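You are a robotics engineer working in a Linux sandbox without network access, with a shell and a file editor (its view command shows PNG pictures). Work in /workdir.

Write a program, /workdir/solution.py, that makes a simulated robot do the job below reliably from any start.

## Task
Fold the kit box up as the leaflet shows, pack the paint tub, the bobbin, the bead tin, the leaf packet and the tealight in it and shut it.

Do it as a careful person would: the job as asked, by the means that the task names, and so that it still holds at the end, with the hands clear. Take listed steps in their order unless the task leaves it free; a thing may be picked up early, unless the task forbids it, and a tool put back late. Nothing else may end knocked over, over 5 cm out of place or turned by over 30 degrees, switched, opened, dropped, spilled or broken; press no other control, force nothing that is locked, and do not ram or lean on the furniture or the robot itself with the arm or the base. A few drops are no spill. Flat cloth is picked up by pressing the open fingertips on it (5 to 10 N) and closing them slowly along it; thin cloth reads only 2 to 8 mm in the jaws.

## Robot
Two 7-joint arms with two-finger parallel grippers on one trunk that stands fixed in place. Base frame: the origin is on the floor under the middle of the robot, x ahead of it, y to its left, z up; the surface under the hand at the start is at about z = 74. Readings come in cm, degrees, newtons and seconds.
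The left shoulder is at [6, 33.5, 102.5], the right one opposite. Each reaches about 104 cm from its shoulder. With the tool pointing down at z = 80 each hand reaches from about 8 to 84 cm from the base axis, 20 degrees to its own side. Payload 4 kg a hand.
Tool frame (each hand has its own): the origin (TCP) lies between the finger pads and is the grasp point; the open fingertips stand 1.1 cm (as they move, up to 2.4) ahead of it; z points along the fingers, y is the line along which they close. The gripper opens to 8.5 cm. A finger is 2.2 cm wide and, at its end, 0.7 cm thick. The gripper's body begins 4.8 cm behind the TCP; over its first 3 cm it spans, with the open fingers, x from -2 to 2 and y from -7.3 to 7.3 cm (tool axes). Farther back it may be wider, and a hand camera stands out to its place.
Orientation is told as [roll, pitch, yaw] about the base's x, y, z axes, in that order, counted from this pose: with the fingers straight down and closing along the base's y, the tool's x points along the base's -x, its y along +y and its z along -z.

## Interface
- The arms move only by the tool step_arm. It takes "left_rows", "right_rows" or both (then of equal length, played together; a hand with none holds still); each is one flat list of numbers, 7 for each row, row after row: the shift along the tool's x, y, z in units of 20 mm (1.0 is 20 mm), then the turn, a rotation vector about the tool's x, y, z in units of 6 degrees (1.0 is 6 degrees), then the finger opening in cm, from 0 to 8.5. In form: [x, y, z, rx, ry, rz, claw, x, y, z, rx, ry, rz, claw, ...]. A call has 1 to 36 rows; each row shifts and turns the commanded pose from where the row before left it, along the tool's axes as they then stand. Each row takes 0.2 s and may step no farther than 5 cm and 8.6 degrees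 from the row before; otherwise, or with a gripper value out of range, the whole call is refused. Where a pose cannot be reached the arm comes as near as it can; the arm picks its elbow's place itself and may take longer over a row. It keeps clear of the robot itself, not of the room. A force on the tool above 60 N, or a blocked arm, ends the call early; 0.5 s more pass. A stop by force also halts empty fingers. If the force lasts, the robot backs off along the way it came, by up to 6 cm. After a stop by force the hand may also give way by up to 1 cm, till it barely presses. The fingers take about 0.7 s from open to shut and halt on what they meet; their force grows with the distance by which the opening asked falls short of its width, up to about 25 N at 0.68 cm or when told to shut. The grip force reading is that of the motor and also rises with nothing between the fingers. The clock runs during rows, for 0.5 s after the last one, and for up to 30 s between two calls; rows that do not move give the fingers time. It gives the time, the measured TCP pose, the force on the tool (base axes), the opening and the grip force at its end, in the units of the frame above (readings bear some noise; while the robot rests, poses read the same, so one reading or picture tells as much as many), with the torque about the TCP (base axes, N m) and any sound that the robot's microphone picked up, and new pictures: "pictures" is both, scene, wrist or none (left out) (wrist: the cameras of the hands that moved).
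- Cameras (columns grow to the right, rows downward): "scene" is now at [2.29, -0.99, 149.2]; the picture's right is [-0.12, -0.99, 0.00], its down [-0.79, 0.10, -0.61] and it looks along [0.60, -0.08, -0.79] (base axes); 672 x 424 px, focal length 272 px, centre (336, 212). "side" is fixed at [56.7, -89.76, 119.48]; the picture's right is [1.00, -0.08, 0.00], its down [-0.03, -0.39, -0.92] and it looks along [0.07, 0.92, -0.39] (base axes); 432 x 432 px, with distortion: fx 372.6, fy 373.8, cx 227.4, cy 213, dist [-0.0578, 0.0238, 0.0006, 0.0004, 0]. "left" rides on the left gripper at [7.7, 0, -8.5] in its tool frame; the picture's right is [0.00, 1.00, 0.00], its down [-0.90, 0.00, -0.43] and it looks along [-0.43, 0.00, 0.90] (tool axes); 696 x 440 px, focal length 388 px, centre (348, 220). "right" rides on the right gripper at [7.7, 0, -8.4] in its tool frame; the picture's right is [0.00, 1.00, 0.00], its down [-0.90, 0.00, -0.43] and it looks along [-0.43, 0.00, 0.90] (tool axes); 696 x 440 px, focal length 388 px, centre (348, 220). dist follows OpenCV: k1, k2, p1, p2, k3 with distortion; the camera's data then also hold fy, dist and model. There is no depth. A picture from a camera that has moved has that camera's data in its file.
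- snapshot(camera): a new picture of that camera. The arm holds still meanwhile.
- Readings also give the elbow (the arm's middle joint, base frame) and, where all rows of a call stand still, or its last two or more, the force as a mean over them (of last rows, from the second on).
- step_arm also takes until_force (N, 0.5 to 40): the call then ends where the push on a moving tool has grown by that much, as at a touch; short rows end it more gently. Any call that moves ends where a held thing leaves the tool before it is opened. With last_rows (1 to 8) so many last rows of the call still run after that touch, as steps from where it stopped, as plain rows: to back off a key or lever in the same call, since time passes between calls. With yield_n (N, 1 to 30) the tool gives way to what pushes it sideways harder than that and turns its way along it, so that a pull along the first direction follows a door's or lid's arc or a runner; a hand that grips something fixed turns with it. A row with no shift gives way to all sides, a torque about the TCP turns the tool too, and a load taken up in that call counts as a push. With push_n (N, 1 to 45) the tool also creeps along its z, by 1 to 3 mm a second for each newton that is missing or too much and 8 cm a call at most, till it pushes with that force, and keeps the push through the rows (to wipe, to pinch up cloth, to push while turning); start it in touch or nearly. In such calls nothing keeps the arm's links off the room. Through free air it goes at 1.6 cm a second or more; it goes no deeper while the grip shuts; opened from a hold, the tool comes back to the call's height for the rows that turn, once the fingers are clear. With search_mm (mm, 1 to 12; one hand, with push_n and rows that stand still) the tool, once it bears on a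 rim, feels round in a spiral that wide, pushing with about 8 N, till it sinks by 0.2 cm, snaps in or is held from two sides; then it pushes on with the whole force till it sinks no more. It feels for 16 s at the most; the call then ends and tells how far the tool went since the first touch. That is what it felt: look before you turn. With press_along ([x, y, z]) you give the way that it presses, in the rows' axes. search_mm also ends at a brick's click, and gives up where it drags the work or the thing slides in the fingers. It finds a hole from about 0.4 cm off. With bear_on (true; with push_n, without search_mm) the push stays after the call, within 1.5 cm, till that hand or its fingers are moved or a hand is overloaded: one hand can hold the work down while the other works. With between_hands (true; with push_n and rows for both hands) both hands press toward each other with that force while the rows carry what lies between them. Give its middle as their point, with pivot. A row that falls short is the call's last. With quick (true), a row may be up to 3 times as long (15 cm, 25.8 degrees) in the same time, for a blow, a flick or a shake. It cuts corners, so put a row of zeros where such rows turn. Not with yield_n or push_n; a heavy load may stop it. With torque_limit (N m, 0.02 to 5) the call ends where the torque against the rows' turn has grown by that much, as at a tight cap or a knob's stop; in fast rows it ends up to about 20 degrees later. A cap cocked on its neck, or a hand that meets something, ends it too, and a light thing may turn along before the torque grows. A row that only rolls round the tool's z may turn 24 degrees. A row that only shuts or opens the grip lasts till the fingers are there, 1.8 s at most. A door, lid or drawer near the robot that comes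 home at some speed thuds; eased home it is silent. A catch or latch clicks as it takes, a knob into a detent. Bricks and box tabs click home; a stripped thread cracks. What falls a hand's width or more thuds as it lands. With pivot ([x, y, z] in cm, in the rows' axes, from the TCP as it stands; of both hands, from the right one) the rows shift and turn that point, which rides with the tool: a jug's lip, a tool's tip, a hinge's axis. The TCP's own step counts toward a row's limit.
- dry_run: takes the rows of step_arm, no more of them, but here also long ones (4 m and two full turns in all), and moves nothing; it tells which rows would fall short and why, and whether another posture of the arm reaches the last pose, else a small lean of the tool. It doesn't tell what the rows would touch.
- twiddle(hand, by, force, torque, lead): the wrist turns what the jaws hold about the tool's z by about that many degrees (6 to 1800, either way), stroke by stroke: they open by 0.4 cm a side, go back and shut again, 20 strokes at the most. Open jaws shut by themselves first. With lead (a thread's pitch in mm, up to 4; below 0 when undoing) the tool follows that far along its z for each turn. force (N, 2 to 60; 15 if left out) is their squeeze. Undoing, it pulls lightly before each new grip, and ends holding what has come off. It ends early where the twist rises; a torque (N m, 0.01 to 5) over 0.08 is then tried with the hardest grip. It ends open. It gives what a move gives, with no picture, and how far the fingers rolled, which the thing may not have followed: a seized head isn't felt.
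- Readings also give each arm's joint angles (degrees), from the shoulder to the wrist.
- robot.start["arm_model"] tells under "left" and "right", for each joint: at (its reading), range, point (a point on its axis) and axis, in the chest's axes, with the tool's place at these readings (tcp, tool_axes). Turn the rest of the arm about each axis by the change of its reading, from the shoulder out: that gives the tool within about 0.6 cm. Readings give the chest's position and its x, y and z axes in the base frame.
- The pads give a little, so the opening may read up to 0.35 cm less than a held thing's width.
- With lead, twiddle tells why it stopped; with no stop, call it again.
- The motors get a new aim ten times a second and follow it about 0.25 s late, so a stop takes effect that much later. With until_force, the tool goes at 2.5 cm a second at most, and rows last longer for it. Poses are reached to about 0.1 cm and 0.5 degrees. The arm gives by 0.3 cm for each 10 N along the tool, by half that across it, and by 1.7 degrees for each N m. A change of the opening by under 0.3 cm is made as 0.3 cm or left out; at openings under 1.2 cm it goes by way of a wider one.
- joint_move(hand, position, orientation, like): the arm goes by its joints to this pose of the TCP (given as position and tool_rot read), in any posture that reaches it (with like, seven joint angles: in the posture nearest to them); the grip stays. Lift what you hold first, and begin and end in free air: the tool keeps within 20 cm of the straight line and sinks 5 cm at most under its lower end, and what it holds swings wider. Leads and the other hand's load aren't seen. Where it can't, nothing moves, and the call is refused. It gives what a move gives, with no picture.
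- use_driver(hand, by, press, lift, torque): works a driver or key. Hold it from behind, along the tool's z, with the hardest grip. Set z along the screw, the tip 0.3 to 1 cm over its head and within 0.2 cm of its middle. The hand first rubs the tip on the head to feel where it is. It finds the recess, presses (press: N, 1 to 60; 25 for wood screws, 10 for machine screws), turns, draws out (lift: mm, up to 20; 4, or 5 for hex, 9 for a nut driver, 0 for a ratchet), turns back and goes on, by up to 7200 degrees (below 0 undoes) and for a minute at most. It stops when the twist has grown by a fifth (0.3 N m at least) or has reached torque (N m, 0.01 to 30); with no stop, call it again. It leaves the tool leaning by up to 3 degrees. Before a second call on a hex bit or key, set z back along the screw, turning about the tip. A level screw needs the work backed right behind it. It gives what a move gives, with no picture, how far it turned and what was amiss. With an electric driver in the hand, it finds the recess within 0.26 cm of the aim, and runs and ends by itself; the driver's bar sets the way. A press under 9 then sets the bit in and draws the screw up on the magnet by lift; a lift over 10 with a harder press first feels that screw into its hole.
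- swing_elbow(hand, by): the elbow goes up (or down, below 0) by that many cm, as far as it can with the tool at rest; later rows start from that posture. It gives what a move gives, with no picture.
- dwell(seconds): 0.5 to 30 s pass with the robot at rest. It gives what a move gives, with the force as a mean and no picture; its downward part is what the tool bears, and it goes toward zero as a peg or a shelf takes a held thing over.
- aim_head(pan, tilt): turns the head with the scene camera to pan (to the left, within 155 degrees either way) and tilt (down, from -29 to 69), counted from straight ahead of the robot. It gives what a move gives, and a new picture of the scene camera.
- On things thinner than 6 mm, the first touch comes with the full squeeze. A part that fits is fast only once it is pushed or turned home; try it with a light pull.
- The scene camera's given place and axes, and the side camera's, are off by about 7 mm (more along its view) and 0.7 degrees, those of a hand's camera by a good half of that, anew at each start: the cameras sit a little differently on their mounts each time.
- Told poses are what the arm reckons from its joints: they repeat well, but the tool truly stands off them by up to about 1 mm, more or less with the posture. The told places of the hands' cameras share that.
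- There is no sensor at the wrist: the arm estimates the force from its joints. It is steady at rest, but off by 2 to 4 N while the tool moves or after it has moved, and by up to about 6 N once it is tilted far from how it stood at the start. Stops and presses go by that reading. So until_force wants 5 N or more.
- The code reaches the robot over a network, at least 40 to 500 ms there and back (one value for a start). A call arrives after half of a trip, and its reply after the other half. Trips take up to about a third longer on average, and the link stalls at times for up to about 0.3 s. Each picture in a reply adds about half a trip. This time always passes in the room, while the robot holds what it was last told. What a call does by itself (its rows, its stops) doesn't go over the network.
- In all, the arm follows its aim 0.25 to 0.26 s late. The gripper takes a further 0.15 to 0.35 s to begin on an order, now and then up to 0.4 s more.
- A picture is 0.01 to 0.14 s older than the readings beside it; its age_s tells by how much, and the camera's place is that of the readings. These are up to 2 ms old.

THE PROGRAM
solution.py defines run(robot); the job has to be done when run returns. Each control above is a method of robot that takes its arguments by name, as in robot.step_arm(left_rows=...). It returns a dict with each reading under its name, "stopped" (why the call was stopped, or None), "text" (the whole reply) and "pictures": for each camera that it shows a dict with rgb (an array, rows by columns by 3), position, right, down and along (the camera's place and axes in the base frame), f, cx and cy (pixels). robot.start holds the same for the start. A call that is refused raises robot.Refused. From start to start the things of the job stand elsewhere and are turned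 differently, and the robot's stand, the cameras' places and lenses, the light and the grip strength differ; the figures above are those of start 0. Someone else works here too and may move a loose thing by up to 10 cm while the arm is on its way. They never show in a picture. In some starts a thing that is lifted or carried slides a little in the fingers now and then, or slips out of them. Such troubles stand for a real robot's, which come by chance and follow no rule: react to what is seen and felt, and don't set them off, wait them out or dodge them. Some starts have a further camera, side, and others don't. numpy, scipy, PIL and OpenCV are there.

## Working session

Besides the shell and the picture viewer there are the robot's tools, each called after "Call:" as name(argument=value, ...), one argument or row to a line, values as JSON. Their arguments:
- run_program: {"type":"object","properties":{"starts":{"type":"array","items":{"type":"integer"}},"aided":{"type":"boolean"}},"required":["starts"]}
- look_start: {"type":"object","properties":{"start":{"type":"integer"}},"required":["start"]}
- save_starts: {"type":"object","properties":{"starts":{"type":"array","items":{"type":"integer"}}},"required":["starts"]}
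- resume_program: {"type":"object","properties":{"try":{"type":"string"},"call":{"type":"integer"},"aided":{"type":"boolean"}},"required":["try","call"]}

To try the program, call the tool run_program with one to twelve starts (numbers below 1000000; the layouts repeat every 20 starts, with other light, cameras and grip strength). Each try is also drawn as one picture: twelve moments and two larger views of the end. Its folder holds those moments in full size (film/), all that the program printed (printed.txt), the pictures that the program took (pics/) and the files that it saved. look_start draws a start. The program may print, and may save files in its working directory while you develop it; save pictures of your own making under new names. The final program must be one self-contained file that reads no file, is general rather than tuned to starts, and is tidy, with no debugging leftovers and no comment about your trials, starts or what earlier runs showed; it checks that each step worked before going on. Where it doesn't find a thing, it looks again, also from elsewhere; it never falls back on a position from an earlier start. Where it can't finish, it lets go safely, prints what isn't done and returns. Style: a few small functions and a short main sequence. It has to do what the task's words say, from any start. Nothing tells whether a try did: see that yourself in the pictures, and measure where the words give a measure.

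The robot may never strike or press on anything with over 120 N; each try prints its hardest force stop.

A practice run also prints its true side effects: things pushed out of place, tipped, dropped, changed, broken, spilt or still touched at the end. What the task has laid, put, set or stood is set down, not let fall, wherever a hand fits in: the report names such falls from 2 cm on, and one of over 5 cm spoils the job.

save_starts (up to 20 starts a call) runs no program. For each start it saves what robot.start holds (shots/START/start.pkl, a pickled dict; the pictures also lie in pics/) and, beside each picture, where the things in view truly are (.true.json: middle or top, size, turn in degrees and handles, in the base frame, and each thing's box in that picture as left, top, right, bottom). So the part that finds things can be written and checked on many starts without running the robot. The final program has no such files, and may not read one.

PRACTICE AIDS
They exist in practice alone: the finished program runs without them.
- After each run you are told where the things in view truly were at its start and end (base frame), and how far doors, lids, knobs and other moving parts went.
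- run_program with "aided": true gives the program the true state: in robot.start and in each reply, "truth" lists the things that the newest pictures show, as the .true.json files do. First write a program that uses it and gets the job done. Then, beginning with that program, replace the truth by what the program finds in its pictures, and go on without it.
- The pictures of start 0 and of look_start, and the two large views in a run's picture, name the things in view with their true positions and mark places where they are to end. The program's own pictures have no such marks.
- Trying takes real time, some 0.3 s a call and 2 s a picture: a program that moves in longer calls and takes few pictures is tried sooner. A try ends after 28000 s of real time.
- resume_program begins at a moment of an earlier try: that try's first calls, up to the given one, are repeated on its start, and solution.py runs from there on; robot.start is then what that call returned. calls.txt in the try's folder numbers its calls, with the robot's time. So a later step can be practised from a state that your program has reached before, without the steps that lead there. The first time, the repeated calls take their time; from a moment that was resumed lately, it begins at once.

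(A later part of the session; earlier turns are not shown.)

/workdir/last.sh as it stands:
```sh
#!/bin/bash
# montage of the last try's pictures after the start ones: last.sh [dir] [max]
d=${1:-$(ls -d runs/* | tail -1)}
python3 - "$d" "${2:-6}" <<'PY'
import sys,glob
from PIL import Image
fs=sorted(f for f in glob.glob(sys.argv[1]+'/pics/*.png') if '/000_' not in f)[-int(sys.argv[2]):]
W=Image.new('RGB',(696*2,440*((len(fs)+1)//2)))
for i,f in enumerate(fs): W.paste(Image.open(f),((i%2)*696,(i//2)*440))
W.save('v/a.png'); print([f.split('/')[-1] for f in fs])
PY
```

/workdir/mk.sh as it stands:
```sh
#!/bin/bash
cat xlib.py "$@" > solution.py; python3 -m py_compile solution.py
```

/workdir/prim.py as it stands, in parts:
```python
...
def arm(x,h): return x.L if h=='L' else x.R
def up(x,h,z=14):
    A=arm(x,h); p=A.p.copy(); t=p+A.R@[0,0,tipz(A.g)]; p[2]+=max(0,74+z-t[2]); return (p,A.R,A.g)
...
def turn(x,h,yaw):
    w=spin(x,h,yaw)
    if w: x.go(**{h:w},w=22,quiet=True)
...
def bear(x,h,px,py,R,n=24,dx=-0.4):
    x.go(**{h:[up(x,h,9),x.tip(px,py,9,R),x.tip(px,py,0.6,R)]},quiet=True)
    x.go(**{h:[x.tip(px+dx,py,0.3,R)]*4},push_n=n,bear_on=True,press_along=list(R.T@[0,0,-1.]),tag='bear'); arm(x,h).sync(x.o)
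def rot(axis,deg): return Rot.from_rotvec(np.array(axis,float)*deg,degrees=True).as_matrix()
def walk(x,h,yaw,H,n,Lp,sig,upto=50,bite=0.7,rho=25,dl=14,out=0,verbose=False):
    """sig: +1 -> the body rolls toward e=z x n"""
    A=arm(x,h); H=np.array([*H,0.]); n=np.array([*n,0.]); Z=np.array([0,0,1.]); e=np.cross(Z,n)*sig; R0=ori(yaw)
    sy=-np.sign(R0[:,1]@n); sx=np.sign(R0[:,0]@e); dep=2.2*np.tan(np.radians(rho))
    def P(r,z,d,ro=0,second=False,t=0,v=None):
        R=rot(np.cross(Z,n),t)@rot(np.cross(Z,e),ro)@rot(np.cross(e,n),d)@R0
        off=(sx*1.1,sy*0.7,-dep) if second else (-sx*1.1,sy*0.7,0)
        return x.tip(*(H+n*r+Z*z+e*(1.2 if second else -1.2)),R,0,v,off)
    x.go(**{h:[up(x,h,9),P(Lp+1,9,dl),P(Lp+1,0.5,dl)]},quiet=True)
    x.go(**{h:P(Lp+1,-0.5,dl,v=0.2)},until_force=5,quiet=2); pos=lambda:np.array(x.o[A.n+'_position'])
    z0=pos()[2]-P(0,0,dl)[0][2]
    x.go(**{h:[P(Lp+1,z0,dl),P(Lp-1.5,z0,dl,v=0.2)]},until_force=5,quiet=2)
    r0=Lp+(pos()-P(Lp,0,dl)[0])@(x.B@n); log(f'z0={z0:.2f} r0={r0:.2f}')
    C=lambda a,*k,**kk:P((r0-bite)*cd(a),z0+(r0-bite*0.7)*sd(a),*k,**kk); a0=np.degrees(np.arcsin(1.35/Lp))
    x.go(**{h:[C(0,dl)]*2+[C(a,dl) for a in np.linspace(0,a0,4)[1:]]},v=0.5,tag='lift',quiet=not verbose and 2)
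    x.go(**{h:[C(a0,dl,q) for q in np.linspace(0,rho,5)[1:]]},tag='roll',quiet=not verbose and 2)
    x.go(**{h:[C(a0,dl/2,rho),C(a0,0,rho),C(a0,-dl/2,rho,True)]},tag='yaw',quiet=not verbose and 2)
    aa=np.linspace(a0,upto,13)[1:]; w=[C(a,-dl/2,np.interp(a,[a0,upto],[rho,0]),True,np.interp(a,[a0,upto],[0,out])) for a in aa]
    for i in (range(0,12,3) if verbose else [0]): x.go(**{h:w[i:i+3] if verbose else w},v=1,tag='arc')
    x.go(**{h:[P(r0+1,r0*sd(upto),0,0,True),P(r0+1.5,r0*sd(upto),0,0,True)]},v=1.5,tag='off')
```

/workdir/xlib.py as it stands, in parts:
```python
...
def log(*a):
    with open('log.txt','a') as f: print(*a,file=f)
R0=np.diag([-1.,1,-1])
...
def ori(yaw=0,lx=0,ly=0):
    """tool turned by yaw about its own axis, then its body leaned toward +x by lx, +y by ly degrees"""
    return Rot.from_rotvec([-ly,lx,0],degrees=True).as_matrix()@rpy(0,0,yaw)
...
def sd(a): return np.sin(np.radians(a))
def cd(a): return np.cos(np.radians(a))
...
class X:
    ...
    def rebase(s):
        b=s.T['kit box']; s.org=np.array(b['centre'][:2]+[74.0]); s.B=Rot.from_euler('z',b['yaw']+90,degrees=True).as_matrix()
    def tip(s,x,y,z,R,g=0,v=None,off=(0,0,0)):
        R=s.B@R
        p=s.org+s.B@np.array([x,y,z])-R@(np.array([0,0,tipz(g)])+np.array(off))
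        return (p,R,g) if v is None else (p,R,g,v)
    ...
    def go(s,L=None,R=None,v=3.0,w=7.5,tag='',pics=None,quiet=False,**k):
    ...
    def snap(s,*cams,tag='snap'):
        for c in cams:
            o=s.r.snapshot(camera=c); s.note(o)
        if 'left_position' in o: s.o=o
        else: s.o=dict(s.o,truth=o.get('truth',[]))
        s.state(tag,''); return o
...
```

```bash
cd /workdir
python3 - <<'E'
s=open('prim.py').read(); s=s[:s.index('def walk')]
s+='''def walk(x,h,yaw,H,n,Lp,sig,upto=50,bite=0.7,g=4,rise=1.4,dl=6,out=0,verbose=False):
    """tool y along the hinge; sig: +1 -> the body rolls toward e=z x n (finger 2 is on that side)"""
    A=arm(x,h); H=np.array([*H,0.]); n=np.array([*n,0.]); Z=np.array([0,0,1.]); e=np.cross(Z,n)*sig; R0=ori(yaw)
    sx=-np.sign(R0[:,0]@n); sy=np.sign(R0[:,1]@e); rho=np.degrees(np.arcsin((rise-0.15)/(g+0.7))); dep=g*np.tan(np.radians(rho))
    def P(r,z,d,ro=0,second=False,t=0,v=None):
        R=rot(np.cross(Z,n),t)@rot(np.cross(Z,e),ro)@rot(np.cross(e,n),d)@R0
        off=(sx*1.1,sy*g/2,-dep) if second else (sx*1.1,-sy*g/2,0)
        return x.tip(*(H+n*r+Z*z+e*(g/2 if second else -g/2)),R,g,v,off)
    x.go(**{h:[up(x,h,9),P(Lp+1,9,dl),P(Lp+1,0.5,dl)]},quiet=True)
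    x.go(**{h:P(Lp+1,-0.5,dl,v=0.2)},until_force=5,quiet=2); pos=lambda:np.array(x.o[A.n+'_position'])
    z0=pos()[2]-P(0,0,dl)[0][2]
    x.go(**{h:[P(Lp+1,z0,dl),P(Lp-1.5,z0,dl,v=0.2)]},until_force=5,quiet=2)
    r0=Lp+(pos()-P(Lp,0,dl)[0])@(x.B@n); log(f'z0={z0:.2f} r0={r0:.2f}')
    C=lambda a,*k,**kk:P((r0-bite)*cd(a),z0+(r0-bite*0.7)*sd(a),*k,**kk); a0=np.degrees(np.arcsin(rise/Lp))
    x.go(**{h:[C(0,dl)]*2+[C(a0*q,dl,rho*max(0,1.25*q-0.25)) for q in np.linspace(0,1,6)[1:]]},v=0.5,tag='lift',quiet=not verbose and 2)
    x.go(**{h:[C(a0,dl/2,rho),C(a0,0,rho),C(a0,-dl/2,rho,True)]},tag='yaw',quiet=not verbose and 2)
    aa=np.linspace(a0,upto,13)[1:]; w=[C(a,np.interp(a,[a0,(a0+upto)/2,upto],[-dl/2,-dl/2,0]),np.interp(a,[a0,(a0+upto)/2],[rho,0]),True,np.interp(a,[a0,upto],[0,out])) for a in aa]
    for i in (range(0,12,3) if verbose else [0]): x.go(**{h:w[i:i+3] if verbose else w},v=1,tag='arc')
    x.go(**{h:[P(r0+1,r0*sd(upto),0,0,True),P(r0+1.5,r0*sd(upto),0,0,True)]},v=1.5,tag='off')
'''
open('prim.py','w').write(s)
E
cat > e9.py <<'E'
def run(robot):
    x=X(robot); T=x.tip; x.rebase(); Y=2
    x.go(R=T(2,-10,20,ori(0,0,-20)),L=T(-10,10,20,ori()),quiet=True)
    turn(x,'R',-180)
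    bear(x,'R',0.5,-3.5,ori(-180,5,-22)); x.rebase(); Lp=10.25
    walk(x,'L',0,(-7.15,0),(-1,0),10.25,-1,upto=70,verbose=True)
    if x.T['kit box front wall']['now']<5: return
    x.go(L=T(-16,Y,16,ori()),quiet=True); turn(x,'L',270)
    def P(r,z,v=None,s=0,t=0):
        R=ori(270,-t,s); return x.tip(-7.15-r,Y,z,R,0,v,(0,np.sign(R[0,1])*0.7,0))
    x.go(L=[P(Lp+1,9),P(Lp+1,3)],quiet=True)
    for aa in (range(30,41,5),range(45,66,5),range(70,91,5)):
        x.go(L=[P(9.7*cd(a),10.1*sd(a)-1.7) for a in aa],v=1,tag=f'up{aa[-1]}')
    x.snap('side','left')
E
./mk.sh prim.py e9.py
```

```text
(no output)
```

Call:
resume_program(
  try="011_start9",
  call=31,
  aided=true,
)

```text
start 9: the program ran to its end; ended at 153 s after 22 calls; force stops 0; side effects: kit box is still touched; kit box inner is still touched; picture: runs/022_start9/film.png
truly, at the start (base frame, cm): kit box middle [52.5, -18.0, 74.1], turned -90.0 degrees; paint tub middle [61.0, 16.0, 76.4], turned -90.0 degrees; kit box inside top [52.7, -18.0, 74.3], turned -90.0 degrees; bobbin middle [61.0, 6.0, 76.1], turned -90.0 degrees; bead tin middle [53.5, 11.0, 76.0], turned -90.0 degrees; leaf packet middle [46.0, 16.0, 75.9], turned -90.0 degrees; tealight middle [46.0, 5.5, 76.4], turned -90.0 degrees; kit box right side middle [52.5, -30.1, 74.1], turned to 0.0 degrees (shut 90.0, open 0.0); kit box right front ear middle [42.8, -30.1, 74.1], turned to -0.0 degrees (shut 90.0, open 0.0); goods work board middle [53.5, 11.0, 74.4], turned -90.0 degrees; kit box front wall middle [42.9, -18.0, 74.1], turned to -0.0 degrees (shut 90.0, open 0.0); kit box wall top middle [40.1, -18.0, 74.1], turned to -0.0 degrees (shut 90.0, open 0.0); kit box inner wall middle [37.4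, -18.0, 74.1], turned to -0.0 degrees (shut 90.0, open 0.0); kit box right back ear middle [62.1, -30.1, 74.1], turned to 0.0 degrees (shut 90.0, open 0.0); kit box back wall middle [62.2, -18.0, 74.1], turned to -0.0 degrees (shut 90.0, open 0.0); kit box left side middle [52.5, -5.9, 74.1], turned to 0.0 degrees (shut 90.0, open 0.0)
truly, at the end (base frame, cm): kit box middle [53.0, -18.1, 74.1], turned -91.0 degrees; paint tub middle [61.0, 16.0, 76.4], turned -90.0 degrees; kit box inside top [53.2, -18.1, 74.3], turned -91.0 degrees; bobbin middle [61.0, 6.0, 76.1], turned -90.0 degrees; bead tin middle [53.5, 11.0, 76.0], turned -90.0 degrees; leaf packet middle [46.0, 16.0, 75.9], turned -90.0 degrees; tealight middle [46.0, 5.5, 76.4], turned -90.0 degrees; kit box inner wall middle [45.1, -18.0, 81.4], turned to 10.3 degrees (shut 90.0, open 0.0); kit box right side middle [52.9, -28.7, 76.4], turned to 66.3 degrees (shut 90.0, open 0.0); kit box wall top middle [43.9, -18.0, 78.9], turned to 42.5 degrees (shut 90.0, open 0.0); kit box right back ear middle [60.6, -26.4, 77.4], turned to 71.4 degrees (shut 90.0, open 0.0); kit box right front ear middle [45.5, -26.0, 77.5], turned to 77.7 degrees (shut 90.0, open 0.0); kit box front wall middle [44.8, -18.0, 76.4], turned to 64.9 degrees (shut 90.0, open 0.0); kit box left front ear middle [45.7, -9.9, 77.6], turned to 77.6 degrees (shut 90.0, open 0.0); kit box back wall middle [62.7, -18.2, 74.1], turned to 0.0 degrees (shut 90.0, open 0.0); kit box left back ear middle [60.7, -9.9, 77.5], turned to 74.1 degrees (shut 90.0, open 0.0)
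truly, parts that move: kit box right side turns from 90 (shut) to 0 (open) degrees: 0 at the start, 0 to 67.3 on the way, 66.3 at the end; kit box right front ear turns from 90 (shut) to 0 (open) degrees: -0 at the start, -0 to 77.7 on the way, 77.7 at the end; kit box front wall turns from 90 (shut) to 0 (open) degrees: -0 at the start, -0 to 64.9 on the way, 64.9 at the end; kit box wall top turns from 90 (shut) to 0 (open) degrees: -0 at the start, -0 to 42.8 on the way, 42.5 at the end; kit box inner wall turns from 90 (shut) to 0 (open) degrees: -0 at the start, -0 to 14.6 on the way, 10.3 at the end; kit box right back ear turns from 90 (shut) to 0 (open) degrees: 0 at the start, 0 to 71.4 on the way, 71.4 at the end; kit box back wall turns from 90 (shut) to 0 (open) degrees: -0 at the start, -0 to -0 on the way, 0 at the end; kit box left side turns from 90 (shut) to 0 (open) degrees: 0 at the start, 0 to 66.7 on the way, 66.7 at the end
```

```bash
cd /workdir; cat $(ls -d runs/*|tail -1)/log.txt | cut -c1-230; ./last.sh "" 2; tail -4 $(ls -d runs/*|tail -1)/calls.txt | cut -c1-100
```

```text
[bear] #4 R(0.53,-3.49,0.34) e(0.4,-0.0,0.0) F(-0.8,-2.5,24.5) | LS=67 RS=67 LFE=71 RFE=72 LBE=74 RBE=71 box(0.1,0.0,0.1) y0  
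z0=-0.15 r0=10.26
[lift] #8 L(-18.10,-0.04,0.50) e(-0.2,0.1,-0.2) F(-2.3,-0.1,0.7) g4.0 | FW=1 WT=1 IW=1 box(0.1,0.0,0.1) y-1  
[yaw] #9 L(-18.38,0.05,0.48) e(-0.6,0.2,-0.2) F(-8.5,1.3,3.3) g4.04 |  box(0.2,0.0,0.1) y-1  
[arc] #10 L(-17.84,0.07,2.68) e(-0.7,0.1,-0.2) F(-9.6,0.8,0.2) g4.04 | FW=8 WT=10 IW=9 box(0.2,0.0,0.1) y-1  
[arc] #11 L(-16.14,0.10,4.79) e(-0.4,0.0,-0.1) F(-6.6,-0.3,3.0) g4.0 | FW=12 WT=29 IW=15 box(0.2,0.0,0.1) y-1  
[arc] #12 L(-14.04,0.04,6.69) F(-5.7,-0.4,2.2) g4.0 | FW=24 WT=39 box(0.2,0.0,0.1) y-1  
[arc] #13 L(-11.69,0.03,8.01) F(-4.9,-1.8,2.7) g4.0 | FW=39 WT=42 IW=14 box(0.2,0.0,0.1) y-1  
[off] #14 L(-20.07,-0.00,8.38) F(0.2,-1.3,-0.1) g4.0 | FW=14 WT=18 IW=0 box(0.2,0.0,0.1) y-1  
[up40] #18 L(-15.60,2.03,5.04) e(-0.3,0.0,0.2) F(-7.0,0.6,5.0) | FW=13 WT=39 IW=10 box(0.2,0.0,0.1) y-1  
[up65] #19 L(-12.20,1.97,7.67) e(-0.3,-0.0,0.2) F(-3.6,0.0,2.6) | FW=38 WT=42 IW=11 box(0.2,0.0,0.1) y-1  
[up90] #20 L(-7.92,2.13,8.55) F(-0.7,-2.1,1.7) | RS=66 LFE=78 RFE=78 FW=65 box(0.2,0.0,0.1) y-1  
[snap] #20 |  box(0.2,0.0,0.1) y-1  
['073_side.png', '074_left.png']
50 150.6 s step_arm
51 152.4 s step_arm
52 152.7 s snapshot
53 153.2 s snapshot
```

```bash
cd /workdir
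cat >> prim.py <<'E'
def pry(x,h,yaw,H,n,Lp,upto=50,bite=0.8,zh=0,verbose=False):
    A=arm(x,h); H=np.array([*H,0.]); n=np.array([*n,0.]); Z=np.array([0,0,1.]); R=ori(yaw); off=(0,-np.sign(R[:,1]@n)*0.7,0)
    P=lambda r,z,v=None:x.tip(*(H+n*r+Z*z),R,0,v,off); pos=lambda:np.array(x.o[A.n+'_position'])
    x.go(**{h:[up(x,h,8),P(Lp+1,8),P(Lp+1,0.5)]},quiet=True)
    x.go(**{h:P(Lp+1,-0.5,0.2)},until_force=5,quiet=2); z0=pos()[2]-P(0,0)[0][2]
    x.go(**{h:[P(Lp+1,z0),P(Lp-1.5,z0,0.2)]},until_force=5,quiet=2)
    r0=Lp+(pos()-P(Lp,0)[0])@(x.B@n); log(f'z0={z0:.2f} r0={r0:.2f}')
    C=lambda a:P(r0-Lp+(Lp-bite)*cd(a),z0+(Lp-bite)*sd(a)+zh*min(1,a/20))
    w=[C(0)]+[C(a) for a in np.linspace(0,upto,15)]
    for i in (range(0,16,4) if verbose else [0]): x.go(**{h:w[i:i+4] if verbose else w},v=0.5,tag='pry')
    x.go(**{h:[P(Lp*cd(upto)+1,Lp*sd(upto)+zh+1),P(Lp+1.5,Lp*sd(upto))]},v=1.5,tag='off')
E
cat > e9.py <<'E'
def chain(fw,psi,r):
    c=np.array([-7.15,0.125])+4.85*np.array([-cd(fw),sd(fw)])
    wt=min(psi*0.75,90) ; wt=max(wt,psi-90)
    c=c+0.75*np.array([-cd(fw+wt),sd(fw+wt)]); a=fw+psi
    return c+r*np.array([-cd(a),sd(a)])+0.125*np.array([-sd(a),-cd(a)])
def run(robot):
    x=X(robot); T=x.tip; x.rebase(); Y=2
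    x.go(R=T(2,-10,20,ori(0,0,-20)),L=T(-10,10,20,ori()),quiet=True)
    turn(x,'R',-180); turn(x,'L',270)
    bear(x,'R',0.5,-3.5,ori(-180,5,-22)); x.rebase()
    pry(x,'L',270,(-12,1),(-1,0),5.4,55,zh=0.5,verbose=True)
    if x.T['kit box wall top']['now']<5: return
    def P(X_,z,v=None,t=0):
        R=ori(270,-t); return x.tip(X_,Y,z,R,0,v,(0,np.sign(R[0,1])*0.7,0))
    x.go(L=[P(-19,3),P(-19,0.5)],quiet=True)
    def E(fw):
        e=chain(fw,30,4.65); return P(e[0]+0.2,max(0.5,e[1]-1.7))
    for aa in (range(0,21,5),range(25,41,5),range(45,61,5)):
        x.go(L=[E(a) for a in aa],v=1,tag=f'up{aa[-1]}')
    for aa in (range(65,76,5),range(80,91,5)):
        x.go(L=[P(*chain(a,30,2.9)) for a in aa],v=1,tag=f'up{aa[-1]}')
    x.snap('side','left')
E
./mk.sh prim.py e9.py
```

```text
(no output)
```

Call:
resume_program(
  try="011_start9",
  call=31,
  aided=true,
)

```text
start 9: the program ran to its end; ended at 152 s after 21 calls; force stops 0; side effects: kit box is still touched; picture: runs/023_start9/film.png
truly, at the start (base frame, cm): kit box middle [52.5, -18.0, 74.1], turned -90.0 degrees; paint tub middle [61.0, 16.0, 76.4], turned -90.0 degrees; kit box inside top [52.7, -18.0, 74.3], turned -90.0 degrees; bobbin middle [61.0, 6.0, 76.1], turned -90.0 degrees; bead tin middle [53.5, 11.0, 76.0], turned -90.0 degrees; leaf packet middle [46.0, 16.0, 75.9], turned -90.0 degrees; tealight middle [46.0, 5.5, 76.4], turned -90.0 degrees; kit box right side middle [52.5, -30.1, 74.1], turned to 0.0 degrees (shut 90.0, open 0.0); kit box right front ear middle [42.8, -30.1, 74.1], turned to -0.0 degrees (shut 90.0, open 0.0); goods work board middle [53.5, 11.0, 74.4], turned -90.0 degrees; kit box front wall middle [42.9, -18.0, 74.1],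 turned to -0.0 degrees (shut 90.0, open 0.0); kit box wall top middle [40.1, -18.0, 74.1], turned to -0.0 degrees (shut 90.0, open 0.0); kit box inner wall middle [37.4, -18.0, 74.1], turned to -0.0 degrees (shut 90.0, open 0.0); kit box right back ear middle [62.1, -30.1, 74.1], turned to 0.0 degrees (shut 90.0, open 0.0); kit box back wall middle [62.2, -18.0, 74.1], turned to -0.0 degrees (shut 90.0, open 0.0); kit box left side middle [52.5, -5.9, 74.1], turned to 0.0 degrees (shut 90.0, open 0.0)
truly, at the end (base frame, cm): kit box middle [53.1, -18.2, 74.1], turned -90.0 degrees; paint tub middle [61.0, 16.0, 76.4], turned -90.0 degrees; kit box inside top [53.3, -18.2, 74.3], turned -90.0 degrees; bobbin middle [61.0, 6.0, 76.1], turned -90.0 degrees; bead tin middle [53.5, 11.0, 76.0], turned -90.0 degrees; leaf packet middle [46.0, 16.0, 75.9], turned -90.0 degrees; tealight middle [46.0, 5.5, 76.4], turned -90.0 degrees; kit box right side middle [53.1, -28.8, 76.4], turned to 67.3 degrees (shut 90.0, open 0.0); kit box right back ear middle [60.8, -26.4, 77.4], turned to 71.4 degrees (shut 90.0, open 0.0); kit box right front ear middle [45.3, -26.2, 77.5], turned to 71.7 degrees (shut 90.0, open 0.0); kit box left front ear middle [45.3, -10.1, 77.5], turned to 71.4 degrees (shut 90.0, open 0.0); kit box back wall middle [62.7, -18.2, 74.2], turned to 0.0 degrees (shut 90.0, open 0.0); kit box front wall middle [43.5, -18.2, 74.2], turned to 0.7 degrees (shut 90.0, open 0.0); kit box wall top middle [40.7, -18.2, 74.3], turned to 14.3 degrees (shut 90.0, open 0.0); kit box inner wall middle [38.1, -18.2, 75.1], turned to 1.6 degrees (shut 90.0, open 0.0); kit box left side middle [53.1, -7.6, 76.4], turned to 66.7 degrees (shut 90.0, open 0.0)
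truly, parts that move: kit box right side turns from 90 (shut) to 0 (open) degrees: 0 at the start, 0 to 67.3 on the way, 67.3 at the end; kit box right front ear turns from 90 (shut) to 0 (open) degrees: -0 at the start, -0 to 71.7 on the way, 71.7 at the end; kit box front wall turns from 90 (shut) to 0 (open) degrees: -0 at the start, -0 to 7.3 on the way, 0.7 at the end; kit box wall top turns from 90 (shut) to 0 (open) degrees: -0 at the start, -0 to 37.6 on the way, 14.3 at the end; kit box inner wall turns from 90 (shut) to 0 (open) degrees: -0 at the start, -0 to 15.3 on the way, 1.6 at the end; kit box right back ear turns from 90 (shut) to 0 (open) degrees: 0 at the start, 0 to 71.4 on the way, 71.4 at the end; kit box back wall turns from 90 (shut) to 0 (open) degrees: -0 at the start, -0 to -0 on the way, 0 at the end; kit box left side turns from 90 (shut) to 0 (open) degrees: 0 at the start, 0 to 66.7 on the way, 66.7 at the end
```

```bash
cd /workdir; cat $(ls -d runs/*|tail -1)/log.txt | cut -c1-230; ./last.sh "" 2; tail -3 $(ls -d runs/*|tail -1)/calls.txt | cut -c1-100
```

```text
[bear] #5 R(0.54,-3.50,0.34) e(0.4,-0.0,0.0) F(-0.1,-2.5,24.0) | LS=67 RS=67 LFE=71 RFE=72 LBE=74 RBE=71 box(0.1,0.0,0.1) y0  
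z0=-0.08 r0=5.36
[pry] #9 L(-17.86,0.96,0.55) e(-0.6,-0.1,-0.2) F(-9.4,1.1,-0.9) | FW=2 WT=2 IW=2 box(0.1,0.0,0.1) y0  
[pry] #10 L(-17.55,0.99,2.12) e(-0.6,-0.0,-0.1) F(-9.7,3.7,0.5) | FW=6 WT=7 IW=7 box(0.1,0.0,0.1) y0  
[pry] #11 L(-16.97,0.98,3.35) e(-0.7,-0.0,0.0) F(-11.2,2.7,2.4) | FW=7 WT=14 IW=13 box(0.1,0.0,0.1) y0  
[pry] #12 L(-15.74,0.88,4.26) e(-0.4,-0.1,0.1) F(-7.4,1.2,2.7) | FW=1 WT=38 IW=15 box(0.1,0.0,0.1) y0  
[off] #13 L(-19.55,0.98,4.36) F(-0.1,-0.9,1.2) | WT=14 IW=0 box(0.1,0.0,0.1) y0  
[up20] #15 L(-15.77,1.93,4.02) F(-0.6,-1.2,0.2) | IW=2 box(0.3,-0.1,0.1) y0  
[up40] #16 L(-13.44,1.84,6.43) F(-0.1,-0.2,0.9) |  box(0.3,-0.1,0.1) y0  
[up60] #17 L(-10.26,1.90,7.90) F(-1.3,-0.8,0.6) |  box(0.3,-0.1,0.1) y0  
[up75] #18 L(-8.36,1.83,8.27) F(-0.6,-0.8,-0.6) |  box(0.3,-0.1,0.1) y0  
[up90] #19 L(-6.25,1.80,8.11) e(-0.0,-0.2,-0.1) F(-0.1,-0.6,0.2) |  box(0.3,-0.1,0.1) y0  
[snap] #19 |  box(0.3,-0.1,0.1) y0  
['071_side.png', '072_left.png']
50 150.7 s step_arm
51 151.1 s snapshot
52 151.5 s snapshot
```

```bash
cd /workdir; python3 - <<'E'
s=open('prim.py').read()
s=s.replace("R=ori(yaw); off=(0,-np.sign(R[:,1]@n)*0.7,0)\n    P=lambda r,z,v=None:x.tip(*(H+n*r+Z*z)","R=ori(yaw); off=(-round(R[:,0]@n)*1.1,-round(R[:,1]@n)*0.7,0)\n    P=lambda r,z,v=None:x.tip(*(H+n*r+Z*z)")
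s+='''def chain(fw,psi,r):
    c=np.array([-7.15,0.125])+4.85*np.array([-cd(fw),sd(fw)])
    wt=max(min(psi*0.75,90),psi-90)
    c=c+0.75*np.array([-cd(fw+wt),sd(fw+wt)]); a=fw+psi
    return c+r*np.array([-cd(a),sd(a)])+0.125*np.array([-sd(a),-cd(a)])
'''
open('prim.py','w').write(s)
E
cat > e9.py <<'E'
def run(robot):
    x=X(robot); T=x.tip; x.rebase(); Y=1
    x.go(R=T(2,-10,20,ori(0,0,-20)),L=T(-10,10,20,ori()),quiet=True)
    turn(x,'R',-180)
    bear(x,'R',0.5,-3.5,ori(-180,5,-22)); x.rebase()
    pry(x,'L',0,(-12,1),(-1,0),5.4,60,zh=0.5)
    if x.T['kit box wall top']['now']<5: return
    x.rebase()
    def P(X_,z,v=None,t=0):
        R=ori(0,-t); return x.tip(X_,Y,z,R,0,v,(-1.1,0,0))
    x.go(L=[P(-18.5,3),P(-18.5,0.3),P(-16.7,0.3,0.5)],tag='recatch')
    def E(fw,psi,d=1.2):
        e=chain(fw,psi,4.65); return P(e[0]+0.4,e[1]-d)
    x.go(L=[E(2,20),E(5,27),E(9,33),E(14,38),E(20,40)],v=0.7,tag='up20')
    for aa in (range(25,41,5),range(45,61,5)):
        x.go(L=[E(a,40,np.interp(a,[35,55],[1.2,2])) for a in aa],v=1,tag=f'up{aa[-1]}')
    for aa in (range(65,76,5),range(80,91,5)):
        x.go(L=[P(*chain(a,40,2.5)) for a in aa],v=1,tag=f'up{aa[-1]}')
    x.snap('side','left','scene')
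E
./mk.sh prim.py e9.py
```

```text
(no output)
```

Call:
resume_program(
  try="011_start9",
  call=31,
  aided=true,
)

```text
start 9: the program ran to its end; ended at 145 s after 18 calls; force stops 0; side effects: kit box is still touched; kit box inner is still touched; picture: runs/024_start9/film.png
truly, at the start (base frame, cm): kit box middle [52.5, -18.0, 74.1], turned -90.0 degrees; paint tub middle [61.0, 16.0, 76.4], turned -90.0 degrees; kit box inside top [52.7, -18.0, 74.3], turned -90.0 degrees; bobbin middle [61.0, 6.0, 76.1], turned -90.0 degrees; bead tin middle [53.5, 11.0, 76.0], turned -90.0 degrees; leaf packet middle [46.0, 16.0, 75.9], turned -90.0 degrees; tealight middle [46.0, 5.5, 76.4], turned -90.0 degrees; kit box right side middle [52.5, -30.1, 74.1], turned to 0.0 degrees (shut 90.0, open 0.0); kit box right front ear middle [42.8, -30.1, 74.1], turned to -0.0 degrees (shut 90.0, open 0.0); goods work board middle [53.5, 11.0, 74.4], turned -90.0 degrees; kit box front wall middle [42.9, -18.0, 74.1], turned to -0.0 degrees (shut 90.0, open 0.0); kit box wall top middle [40.1, -18.0, 74.1], turned to -0.0 degrees (shut 90.0, open 0.0); kit box inner wall middle [37.4, -18.0, 74.1], turned to -0.0 degrees (shut 90.0, open 0.0); kit box right back ear middle [62.1, -30.1, 74.1], turned to 0.0 degrees (shut 90.0, open 0.0); kit box back wall middle [62.2, -18.0, 74.1], turned to -0.0 degrees (shut 90.0, open 0.0); kit box left side middle [52.5, -5.9, 74.1], turned to 0.0 degrees (shut 90.0, open 0.0)
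truly, at the end (base frame, cm): kit box middle [52.9, -18.1, 74.1], turned -90.0 degrees; paint tub middle [61.0, 16.0, 76.4], turned -90.0 degrees; kit box inside top [53.0, -18.1, 74.3], turned -90.0 degrees; bobbin middle [61.0, 6.0, 76.1], turned -90.0 degrees; bead tin middle [53.5, 11.0, 76.0], turned -90.0 degrees; leaf packet middle [46.0, 16.0, 75.9], turned -90.0 degrees; tealight middle [46.0, 5.5, 76.4], turned -90.0 degrees; kit box inner wall middle [47.1, -18.1, 81.4], turned to 10.0 degrees (shut 90.0, open 0.0); kit box wall top middle [45.4, -18.1, 79.3], turned to 37.0 degrees (shut 90.0, open 0.0); kit box right side middle [52.8, -28.8, 76.4], turned to 66.3 degrees (shut 90.0, open 0.0); kit box front wall middle [45.4, -18.1, 76.6], turned to 83.9 degrees (shut 90.0, open 0.0); kit box right back ear middle [60.5, -26.4, 77.4], turned to 71.4 degrees (shut 90.0, open 0.0); kit box right front ear middle [46.2, -26.1, 77.6], turned to 93.2 degrees (shut 90.0, open 0.0); kit box left front ear middle [46.2, -10.1, 77.6], turned to 93.4 degrees (shut 90.0, open 0.0); kit box back wall middle [62.5, -18.1, 74.1], turned to 0.0 degrees (shut 90.0, open 0.0); kit box left side middle [52.9, -7.5, 76.4], turned to 65.9 degrees (shut 90.0, open 0.0)
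truly, parts that move: kit box right side turns from 90 (shut) to 0 (open) degrees: 0 at the start, 0 to 67.3 on the way, 66.3 at the end; kit box right front ear turns from 90 (shut) to 0 (open) degrees: -0 at the start, -0 to 93.2 on the way, 93.2 at the end; kit box front wall turns from 90 (shut) to 0 (open) degrees: -0 at the start, -0 to 83.9 on the way, 83.9 at the end; kit box wall top turns from 90 (shut) to 0 (open) degrees: -0 at the start, -0 to 39.3 on the way, 37 at the end; kit box inner wall turns from 90 (shut) to 0 (open) degrees: -0 at the start, -0.6 to 11 on the way, 10 at the end; kit box right back ear turns from 90 (shut) to 0 (open) degrees: 0 at the start, 0 to 71.4 on the way, 71.4 at the end; kit box back wall turns from 90 (shut) to 0 (open) degrees: -0 at the start, -0 to -0 on the way, 0 at the end; kit box left side turns from 90 (shut) to 0 (open) degrees: 0 at the start, 0 to 66.7 on the way, 65.9 at the end
```

```bash
cd /workdir; cat $(ls -d runs/*|tail -1)/log.txt | cut -c1-230; ./last.sh "" 3; tail -4 $(ls -d runs/*|tail -1)/calls.txt | cut -c1-100
```

```text
[bear] #4 R(0.55,-3.47,0.34) e(0.4,0.0,0.0) F(-0.1,-0.7,24.2) | LS=67 RS=67 LFE=71 RFE=72 LBE=74 RBE=71 box(0.0,0.0,0.1) y0  
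z0=-0.16 r0=5.32
[pry] #8 L(-15.42,0.98,4.22) F(-0.4,0.0,0.0) | WT=15 box(0.1,0.0,0.1) y0  
[off] #9 L(-20.03,0.96,4.66) F(0.5,-0.8,0.7) |  box(0.1,0.0,0.1) y0  
[recatch] #10 L(-18.30,1.00,0.22) e(-0.5,-0.0,-0.1) F(-7.0,1.6,2.6) |  box(0.1,0.0,0.1) y0  
[up20] #11 L(-15.56,0.98,5.13) F(-2.9,-0.3,-0.8) | FW=17 WT=36 IW=10 box(0.1,0.0,0.1) y0  
[up40] #12 L(-12.93,0.95,7.21) F(-3.8,-0.6,0.8) | FW=35 WT=38 IW=11 box(0.1,0.0,0.1) y0  
[up60] #13 L(-9.71,0.91,7.98) e(-0.1,-0.1,0.3) F(-2.7,-0.1,4.0) | LFE=74 RFE=75 FW=59 WT=39 box(0.1,0.0,0.1) y0  
[up75] #14 L(-8.50,0.90,8.13) e(-0.1,-0.1,0.3) F(-1.6,-0.9,2.5) | RS=66 LFE=80 RFE=80 FW=69 WT=38 IW=10 box(0.1,0.0,0.1) y0  
[up90] #15 L(-6.39,0.97,7.92) e(-0.0,-0.0,0.3) F(-2.3,0.5,3.5) | LFE=93 RFE=93 FW=84 box(0.1,0.0,0.1) y0  
[snap] #15 |  box(0.1,0.0,0.1) y0  
['067_side.png', '068_left.png', '069_scene.png']
46 143.5 s step_arm
47 143.8 s snapshot
48 144.3 s snapshot
49 144.8 s snapshot
```

View /workdir/v/a.png

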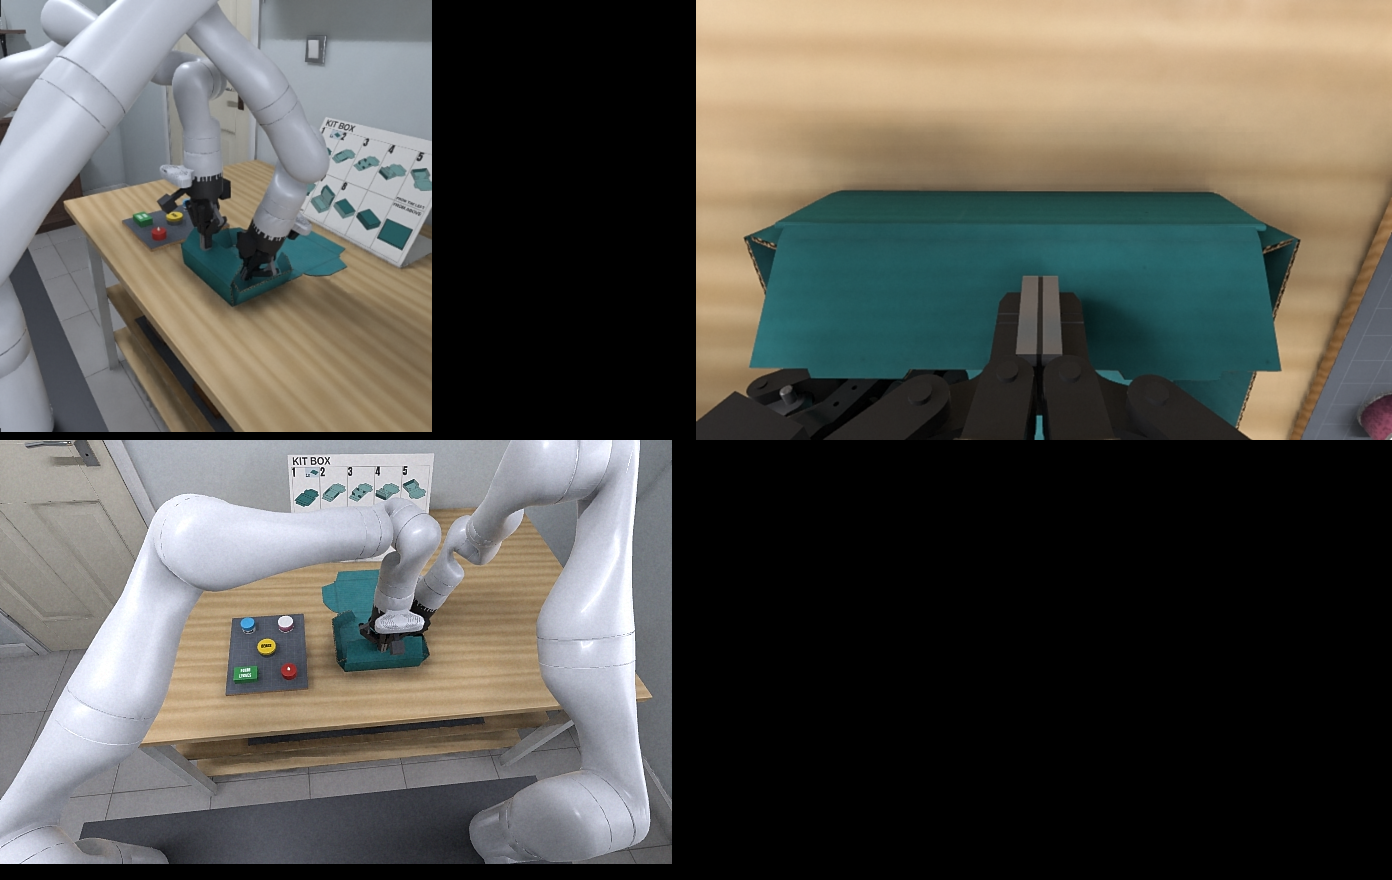

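```bash
cd /workdir
cat > e9.py <<'E'
def run(robot):
    x=X(robot); T=x.tip; x.rebase(); Y=1
    x.go(R=T(2,-10,20,ori(0,0,-20)),L=T(-10,10,20,ori()),quiet=True)
    turn(x,'R',-180)
    bear(x,'R',2,-3.5,ori(-180,10,-22)); x.rebase()
    pry(x,'L',0,(-12,1),(-1,0),5.4,50,zh=0.5)
    if x.T['kit box wall top']['now']<5: return
    x.rebase()
    def P(X_,z,v=None,t=0):
        R=ori(0,-t); return x.tip(X_,Y,z,R,0,v,(-1.1,0,0))
    x.go(L=[P(-18.5,3),P(-18.5,0.3),P(-16.7,0.3,0.5)],quiet=2)
    def E(fw,psi,d=1.2):
        e=chain(fw,psi,4.65); return P(e[0]+0.4,e[1]-d)
    x.go(L=[E(2,20),E(5,27),E(9,33),E(14,38),E(20,40)]+[E(a,40,np.interp(a,[35,55],[1.2,1.6])) for a in range(25,61,5)]+[P(*chain(a,40,2.9)) for a in range(65,96,5)],v=1,tag='up90')
    for p in range(60,166,15):
        x.go(L=[P(*chain(92,q,2.9)) for q in (p-10,p-5,p)],v=0.5,tag=f'roll{p}',pics='wrist' if p in(90,135) else None)
    x.snap('side','left')
E
./mk.sh prim.py e9.py
```

```text
(no output)
```

Call:
resume_program(
  try="011_start9",
  call=31,
  aided=true,
)

```text
start 9: the program ran to its end; ended at 154 s after 21 calls; force stops 0; side effects: kit box is still touched; kit box inner is still touched; kit box right side is still touched; picture: runs/025_start9/film.png
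truly, at the start (base frame, cm): kit box middle [52.5, -18.0, 74.1], turned -90.0 degrees; paint tub middle [61.0, 16.0, 76.4], turned -90.0 degrees; kit box inside top [52.7, -18.0, 74.3], turned -90.0 degrees; bobbin middle [61.0, 6.0, 76.1], turned -90.0 degrees; bead tin middle [53.5, 11.0, 76.0], turned -90.0 degrees; leaf packet middle [46.0, 16.0, 75.9], turned -90.0 degrees; tealight middle [46.0, 5.5, 76.4], turned -90.0 degrees; kit box right side middle [52.5, -30.1, 74.1], turned to 0.0 degrees (shut 90.0, open 0.0); kit box right front ear middle [42.8, -30.1, 74.1], turned to -0.0 degrees (shut 90.0, open 0.0); goods work board middle [53.5, 11.0, 74.4], turned -90.0 degrees; kit box front wall middle [42.9, -18.0, 74.1], turned to -0.0 degrees (shut 90.0, open 0.0); kit box wall top middle [40.1, -18.0, 74.1], turned to -0.0 degrees (shut 90.0, open 0.0); kit box inner wall middle [37.4, -18.0, 74.1], turned to -0.0 degrees (shut 90.0, open 0.0); kit box right back ear middle [62.1, -30.1, 74.1], turned to 0.0 degrees (shut 90.0, open 0.0); kit box back wall middle [62.2, -18.0, 74.1], turned to -0.0 degrees (shut 90.0, open 0.0); kit box left side middle [52.5, -5.9, 74.1], turned to 0.0 degrees (shut 90.0, open 0.0)
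truly, at the end (base frame, cm): kit box middle [52.9, -18.1, 74.1], turned -90.0 degrees; paint tub middle [61.0, 16.0, 76.4], turned -90.0 degrees; kit box inside top [53.1, -18.1, 74.3], turned -90.0 degrees; bobbin middle [61.0, 6.0, 76.1], turned -90.0 degrees; bead tin middle [53.5, 11.0, 76.0], turned -90.0 degrees; leaf packet middle [46.0, 16.0, 75.9], turned -90.0 degrees; tealight middle [46.0, 5.5, 76.4], turned -90.0 degrees; kit box inner wall middle [48.7, -18.1, 79.7], turned to 23.5 degrees (shut 90.0, open 0.0); kit box wall top middle [46.0, -18.1, 79.2], turned to 59.4 degrees (shut 90.0, open 0.0); kit box right side middle [52.9, -28.3, 76.6], turned to 77.4 degrees (shut 90.0, open 0.0); kit box right back ear middle [60.6, -25.7, 77.1], turned to 71.4 degrees (shut 90.0, open 0.0); kit box front wall middle [45.7, -18.1, 76.6], turned to 89.6 degrees (shut 90.0, open 0.0); kit box right front ear middle [47.6, -25.9, 77.1], turned to 122.5 degrees (shut 90.0, open 0.0); kit box left front ear middle [47.6, -10.4, 77.1], turned to 120.0 degrees (shut 90.0, open 0.0); kit box back wall middle [62.5, -18.1, 74.1], turned to 0.0 degrees (shut 90.0, open 0.0); kit box left side middle [52.9, -7.9, 76.6], turned to 78.3 degrees (shut 90.0, open 0.0)
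truly, parts that move: kit box right side turns from 90 (shut) to 0 (open) degrees: 0 at the start, 0 to 78.7 on the way, 77.4 at the end; kit box right front ear turns from 90 (shut) to 0 (open) degrees: -0 at the start, -0 to 129.8 on the way, 122.5 at the end; kit box front wall turns from 90 (shut) to 0 (open) degrees: -0 at the start, -0 to 94.6 on the way, 89.6 at the end; kit box wall top turns from 90 (shut) to 0 (open) degrees: -0 at the start, -0 to 62.8 on the way, 59.4 at the end; kit box inner wall turns from 90 (shut) to 0 (open) degrees: -0 at the start, -0.8 to 27.4 on the way, 23.5 at the end; kit box right back ear turns from 90 (shut) to 0 (open) degrees: 0 at the start, 0 to 71.4 on the way, 71.4 at the end; kit box back wall turns from 90 (shut) to 0 (open) degrees: -0 at the start, -0 to -0 on the way, 0 at the end; kit box left side turns from 90 (shut) to 0 (open) degrees: 0 at the start, 0 to 79 on the way, 78.3 at the end
```

```bash
cd /workdir; cat $(ls -d runs/*|tail -1)/log.txt | cut -c1-230; ./last.sh "" 4; tail -12 $(ls -d runs/*|tail -1)/calls.txt | cut -c1-100 | tr '\n' ';'
```

```text
[bear] #4 R(2.04,-3.48,0.43) e(0.4,0.0,0.1) F(-0.6,-2.4,24.6) | LS=67 RS=67 LFE=71 RFE=72 LBE=74 RBE=71 box(0.1,0.0,0.1) y0  
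z0=-0.18 r0=5.43
[pry] #8 L(-16.72,0.94,3.97) e(-0.6,-0.1,0.1) F(-9.4,1.5,3.9) | FW=2 WT=32 IW=15 box(0.1,0.0,0.1) y0  
[off] #9 L(-20.00,0.95,4.15) F(0.3,-1.4,1.0) | FW=-0 WT=10 IW=-1 box(0.1,0.0,0.1) y0  
[up90] #11 L(-5.36,0.86,7.95) e(0.1,-0.1,0.2) F(-2.1,-1.7,4.4) | LFE=96 RFE=96 FW=80 WT=52 IW=11 box(0.0,0.0,0.1) y0  
[roll60] #12 L(-4.80,0.93,7.42) e(0.2,-0.1,0.5) F(-1.0,-1.8,6.1) | LFE=105 RFE=104 FW=84 WT=54 box(0.0,0.0,0.1) y0  
[roll75] #13 L(-4.25,0.91,6.76) e(0.4,-0.1,0.6) F(0.6,-1.4,7.6) | LS=71 RS=71 LFE=113 RFE=113 FW=88 WT=59 box(0.0,0.0,0.1) y0  
[roll90] #14 L(-3.84,0.90,6.18) e(0.6,-0.1,0.9) F(2.6,-1.3,11.4) | LS=74 RS=75 LFE=122 RFE=121 FW=91 WT=63 IW=13 box(0.0,0.0,0.1) y0  
[roll105] #15 L(-3.54,0.90,5.90) e(0.9,-0.1,1.5) F(3.0,0.5,18.0) | LS=77 RS=77 LFE=127 RFE=126 FW=93 IW=14 box(0.0,0.0,0.1) y0  
[roll120] #16 L(-3.42,0.89,5.64) e(1.3,-0.1,2.1) F(6.8,1.1,24.1) | LS=78 RS=78 LFE=129 RFE=129 FW=95 WT=59 IW=20 box(0.0,0.0,0.1) y0  
[roll135] #17 L(-3.42,0.87,5.50) e(1.7,-0.1,2.6) F(8.9,3.4,29.2) | WT=55 IW=26 box(0.0,0.0,0.1) y0  
[roll150] #18 L(-3.55,0.90,5.50) e(2.2,-0.0,3.1) F(14.0,2.8,34.2) | FW=93 IW=27 box(0.0,0.0,0.1) y0  
[roll165] #19 L(-3.91,0.88,5.76) e(2.5,-0.1,3.6) F(-2.4,-1.0,3.7) | LFE=120 RFE=122 FW=90 WT=60 IW=24 box(0.0,0.0,0.1) y0 stopped in row 3 (left hand): the arm was blocked; the commanded pose  ['stops so far: 1']
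[snap] #19 |  box(0.0,0.0,0.1) y0 stopped in row 3 (left hand): the arm was blocked; the commanded pose  ['stops so far: 1']
['065_left.png', '068_left.png', '072_side.png', '073_left.png']
41 134.7 s step_arm;42 140.4 s step_arm;43 141.8 s step_arm;44 143.2 s step_arm;45 144.6 s step_arm;46 146.1 s step_arm;47 147.6 s step_arm;48 149.0 s step_arm;49 150.5 s step_arm;50 152.5 s step_arm;51 152.8 s snapshot;52 153.3 s snapshot;
```

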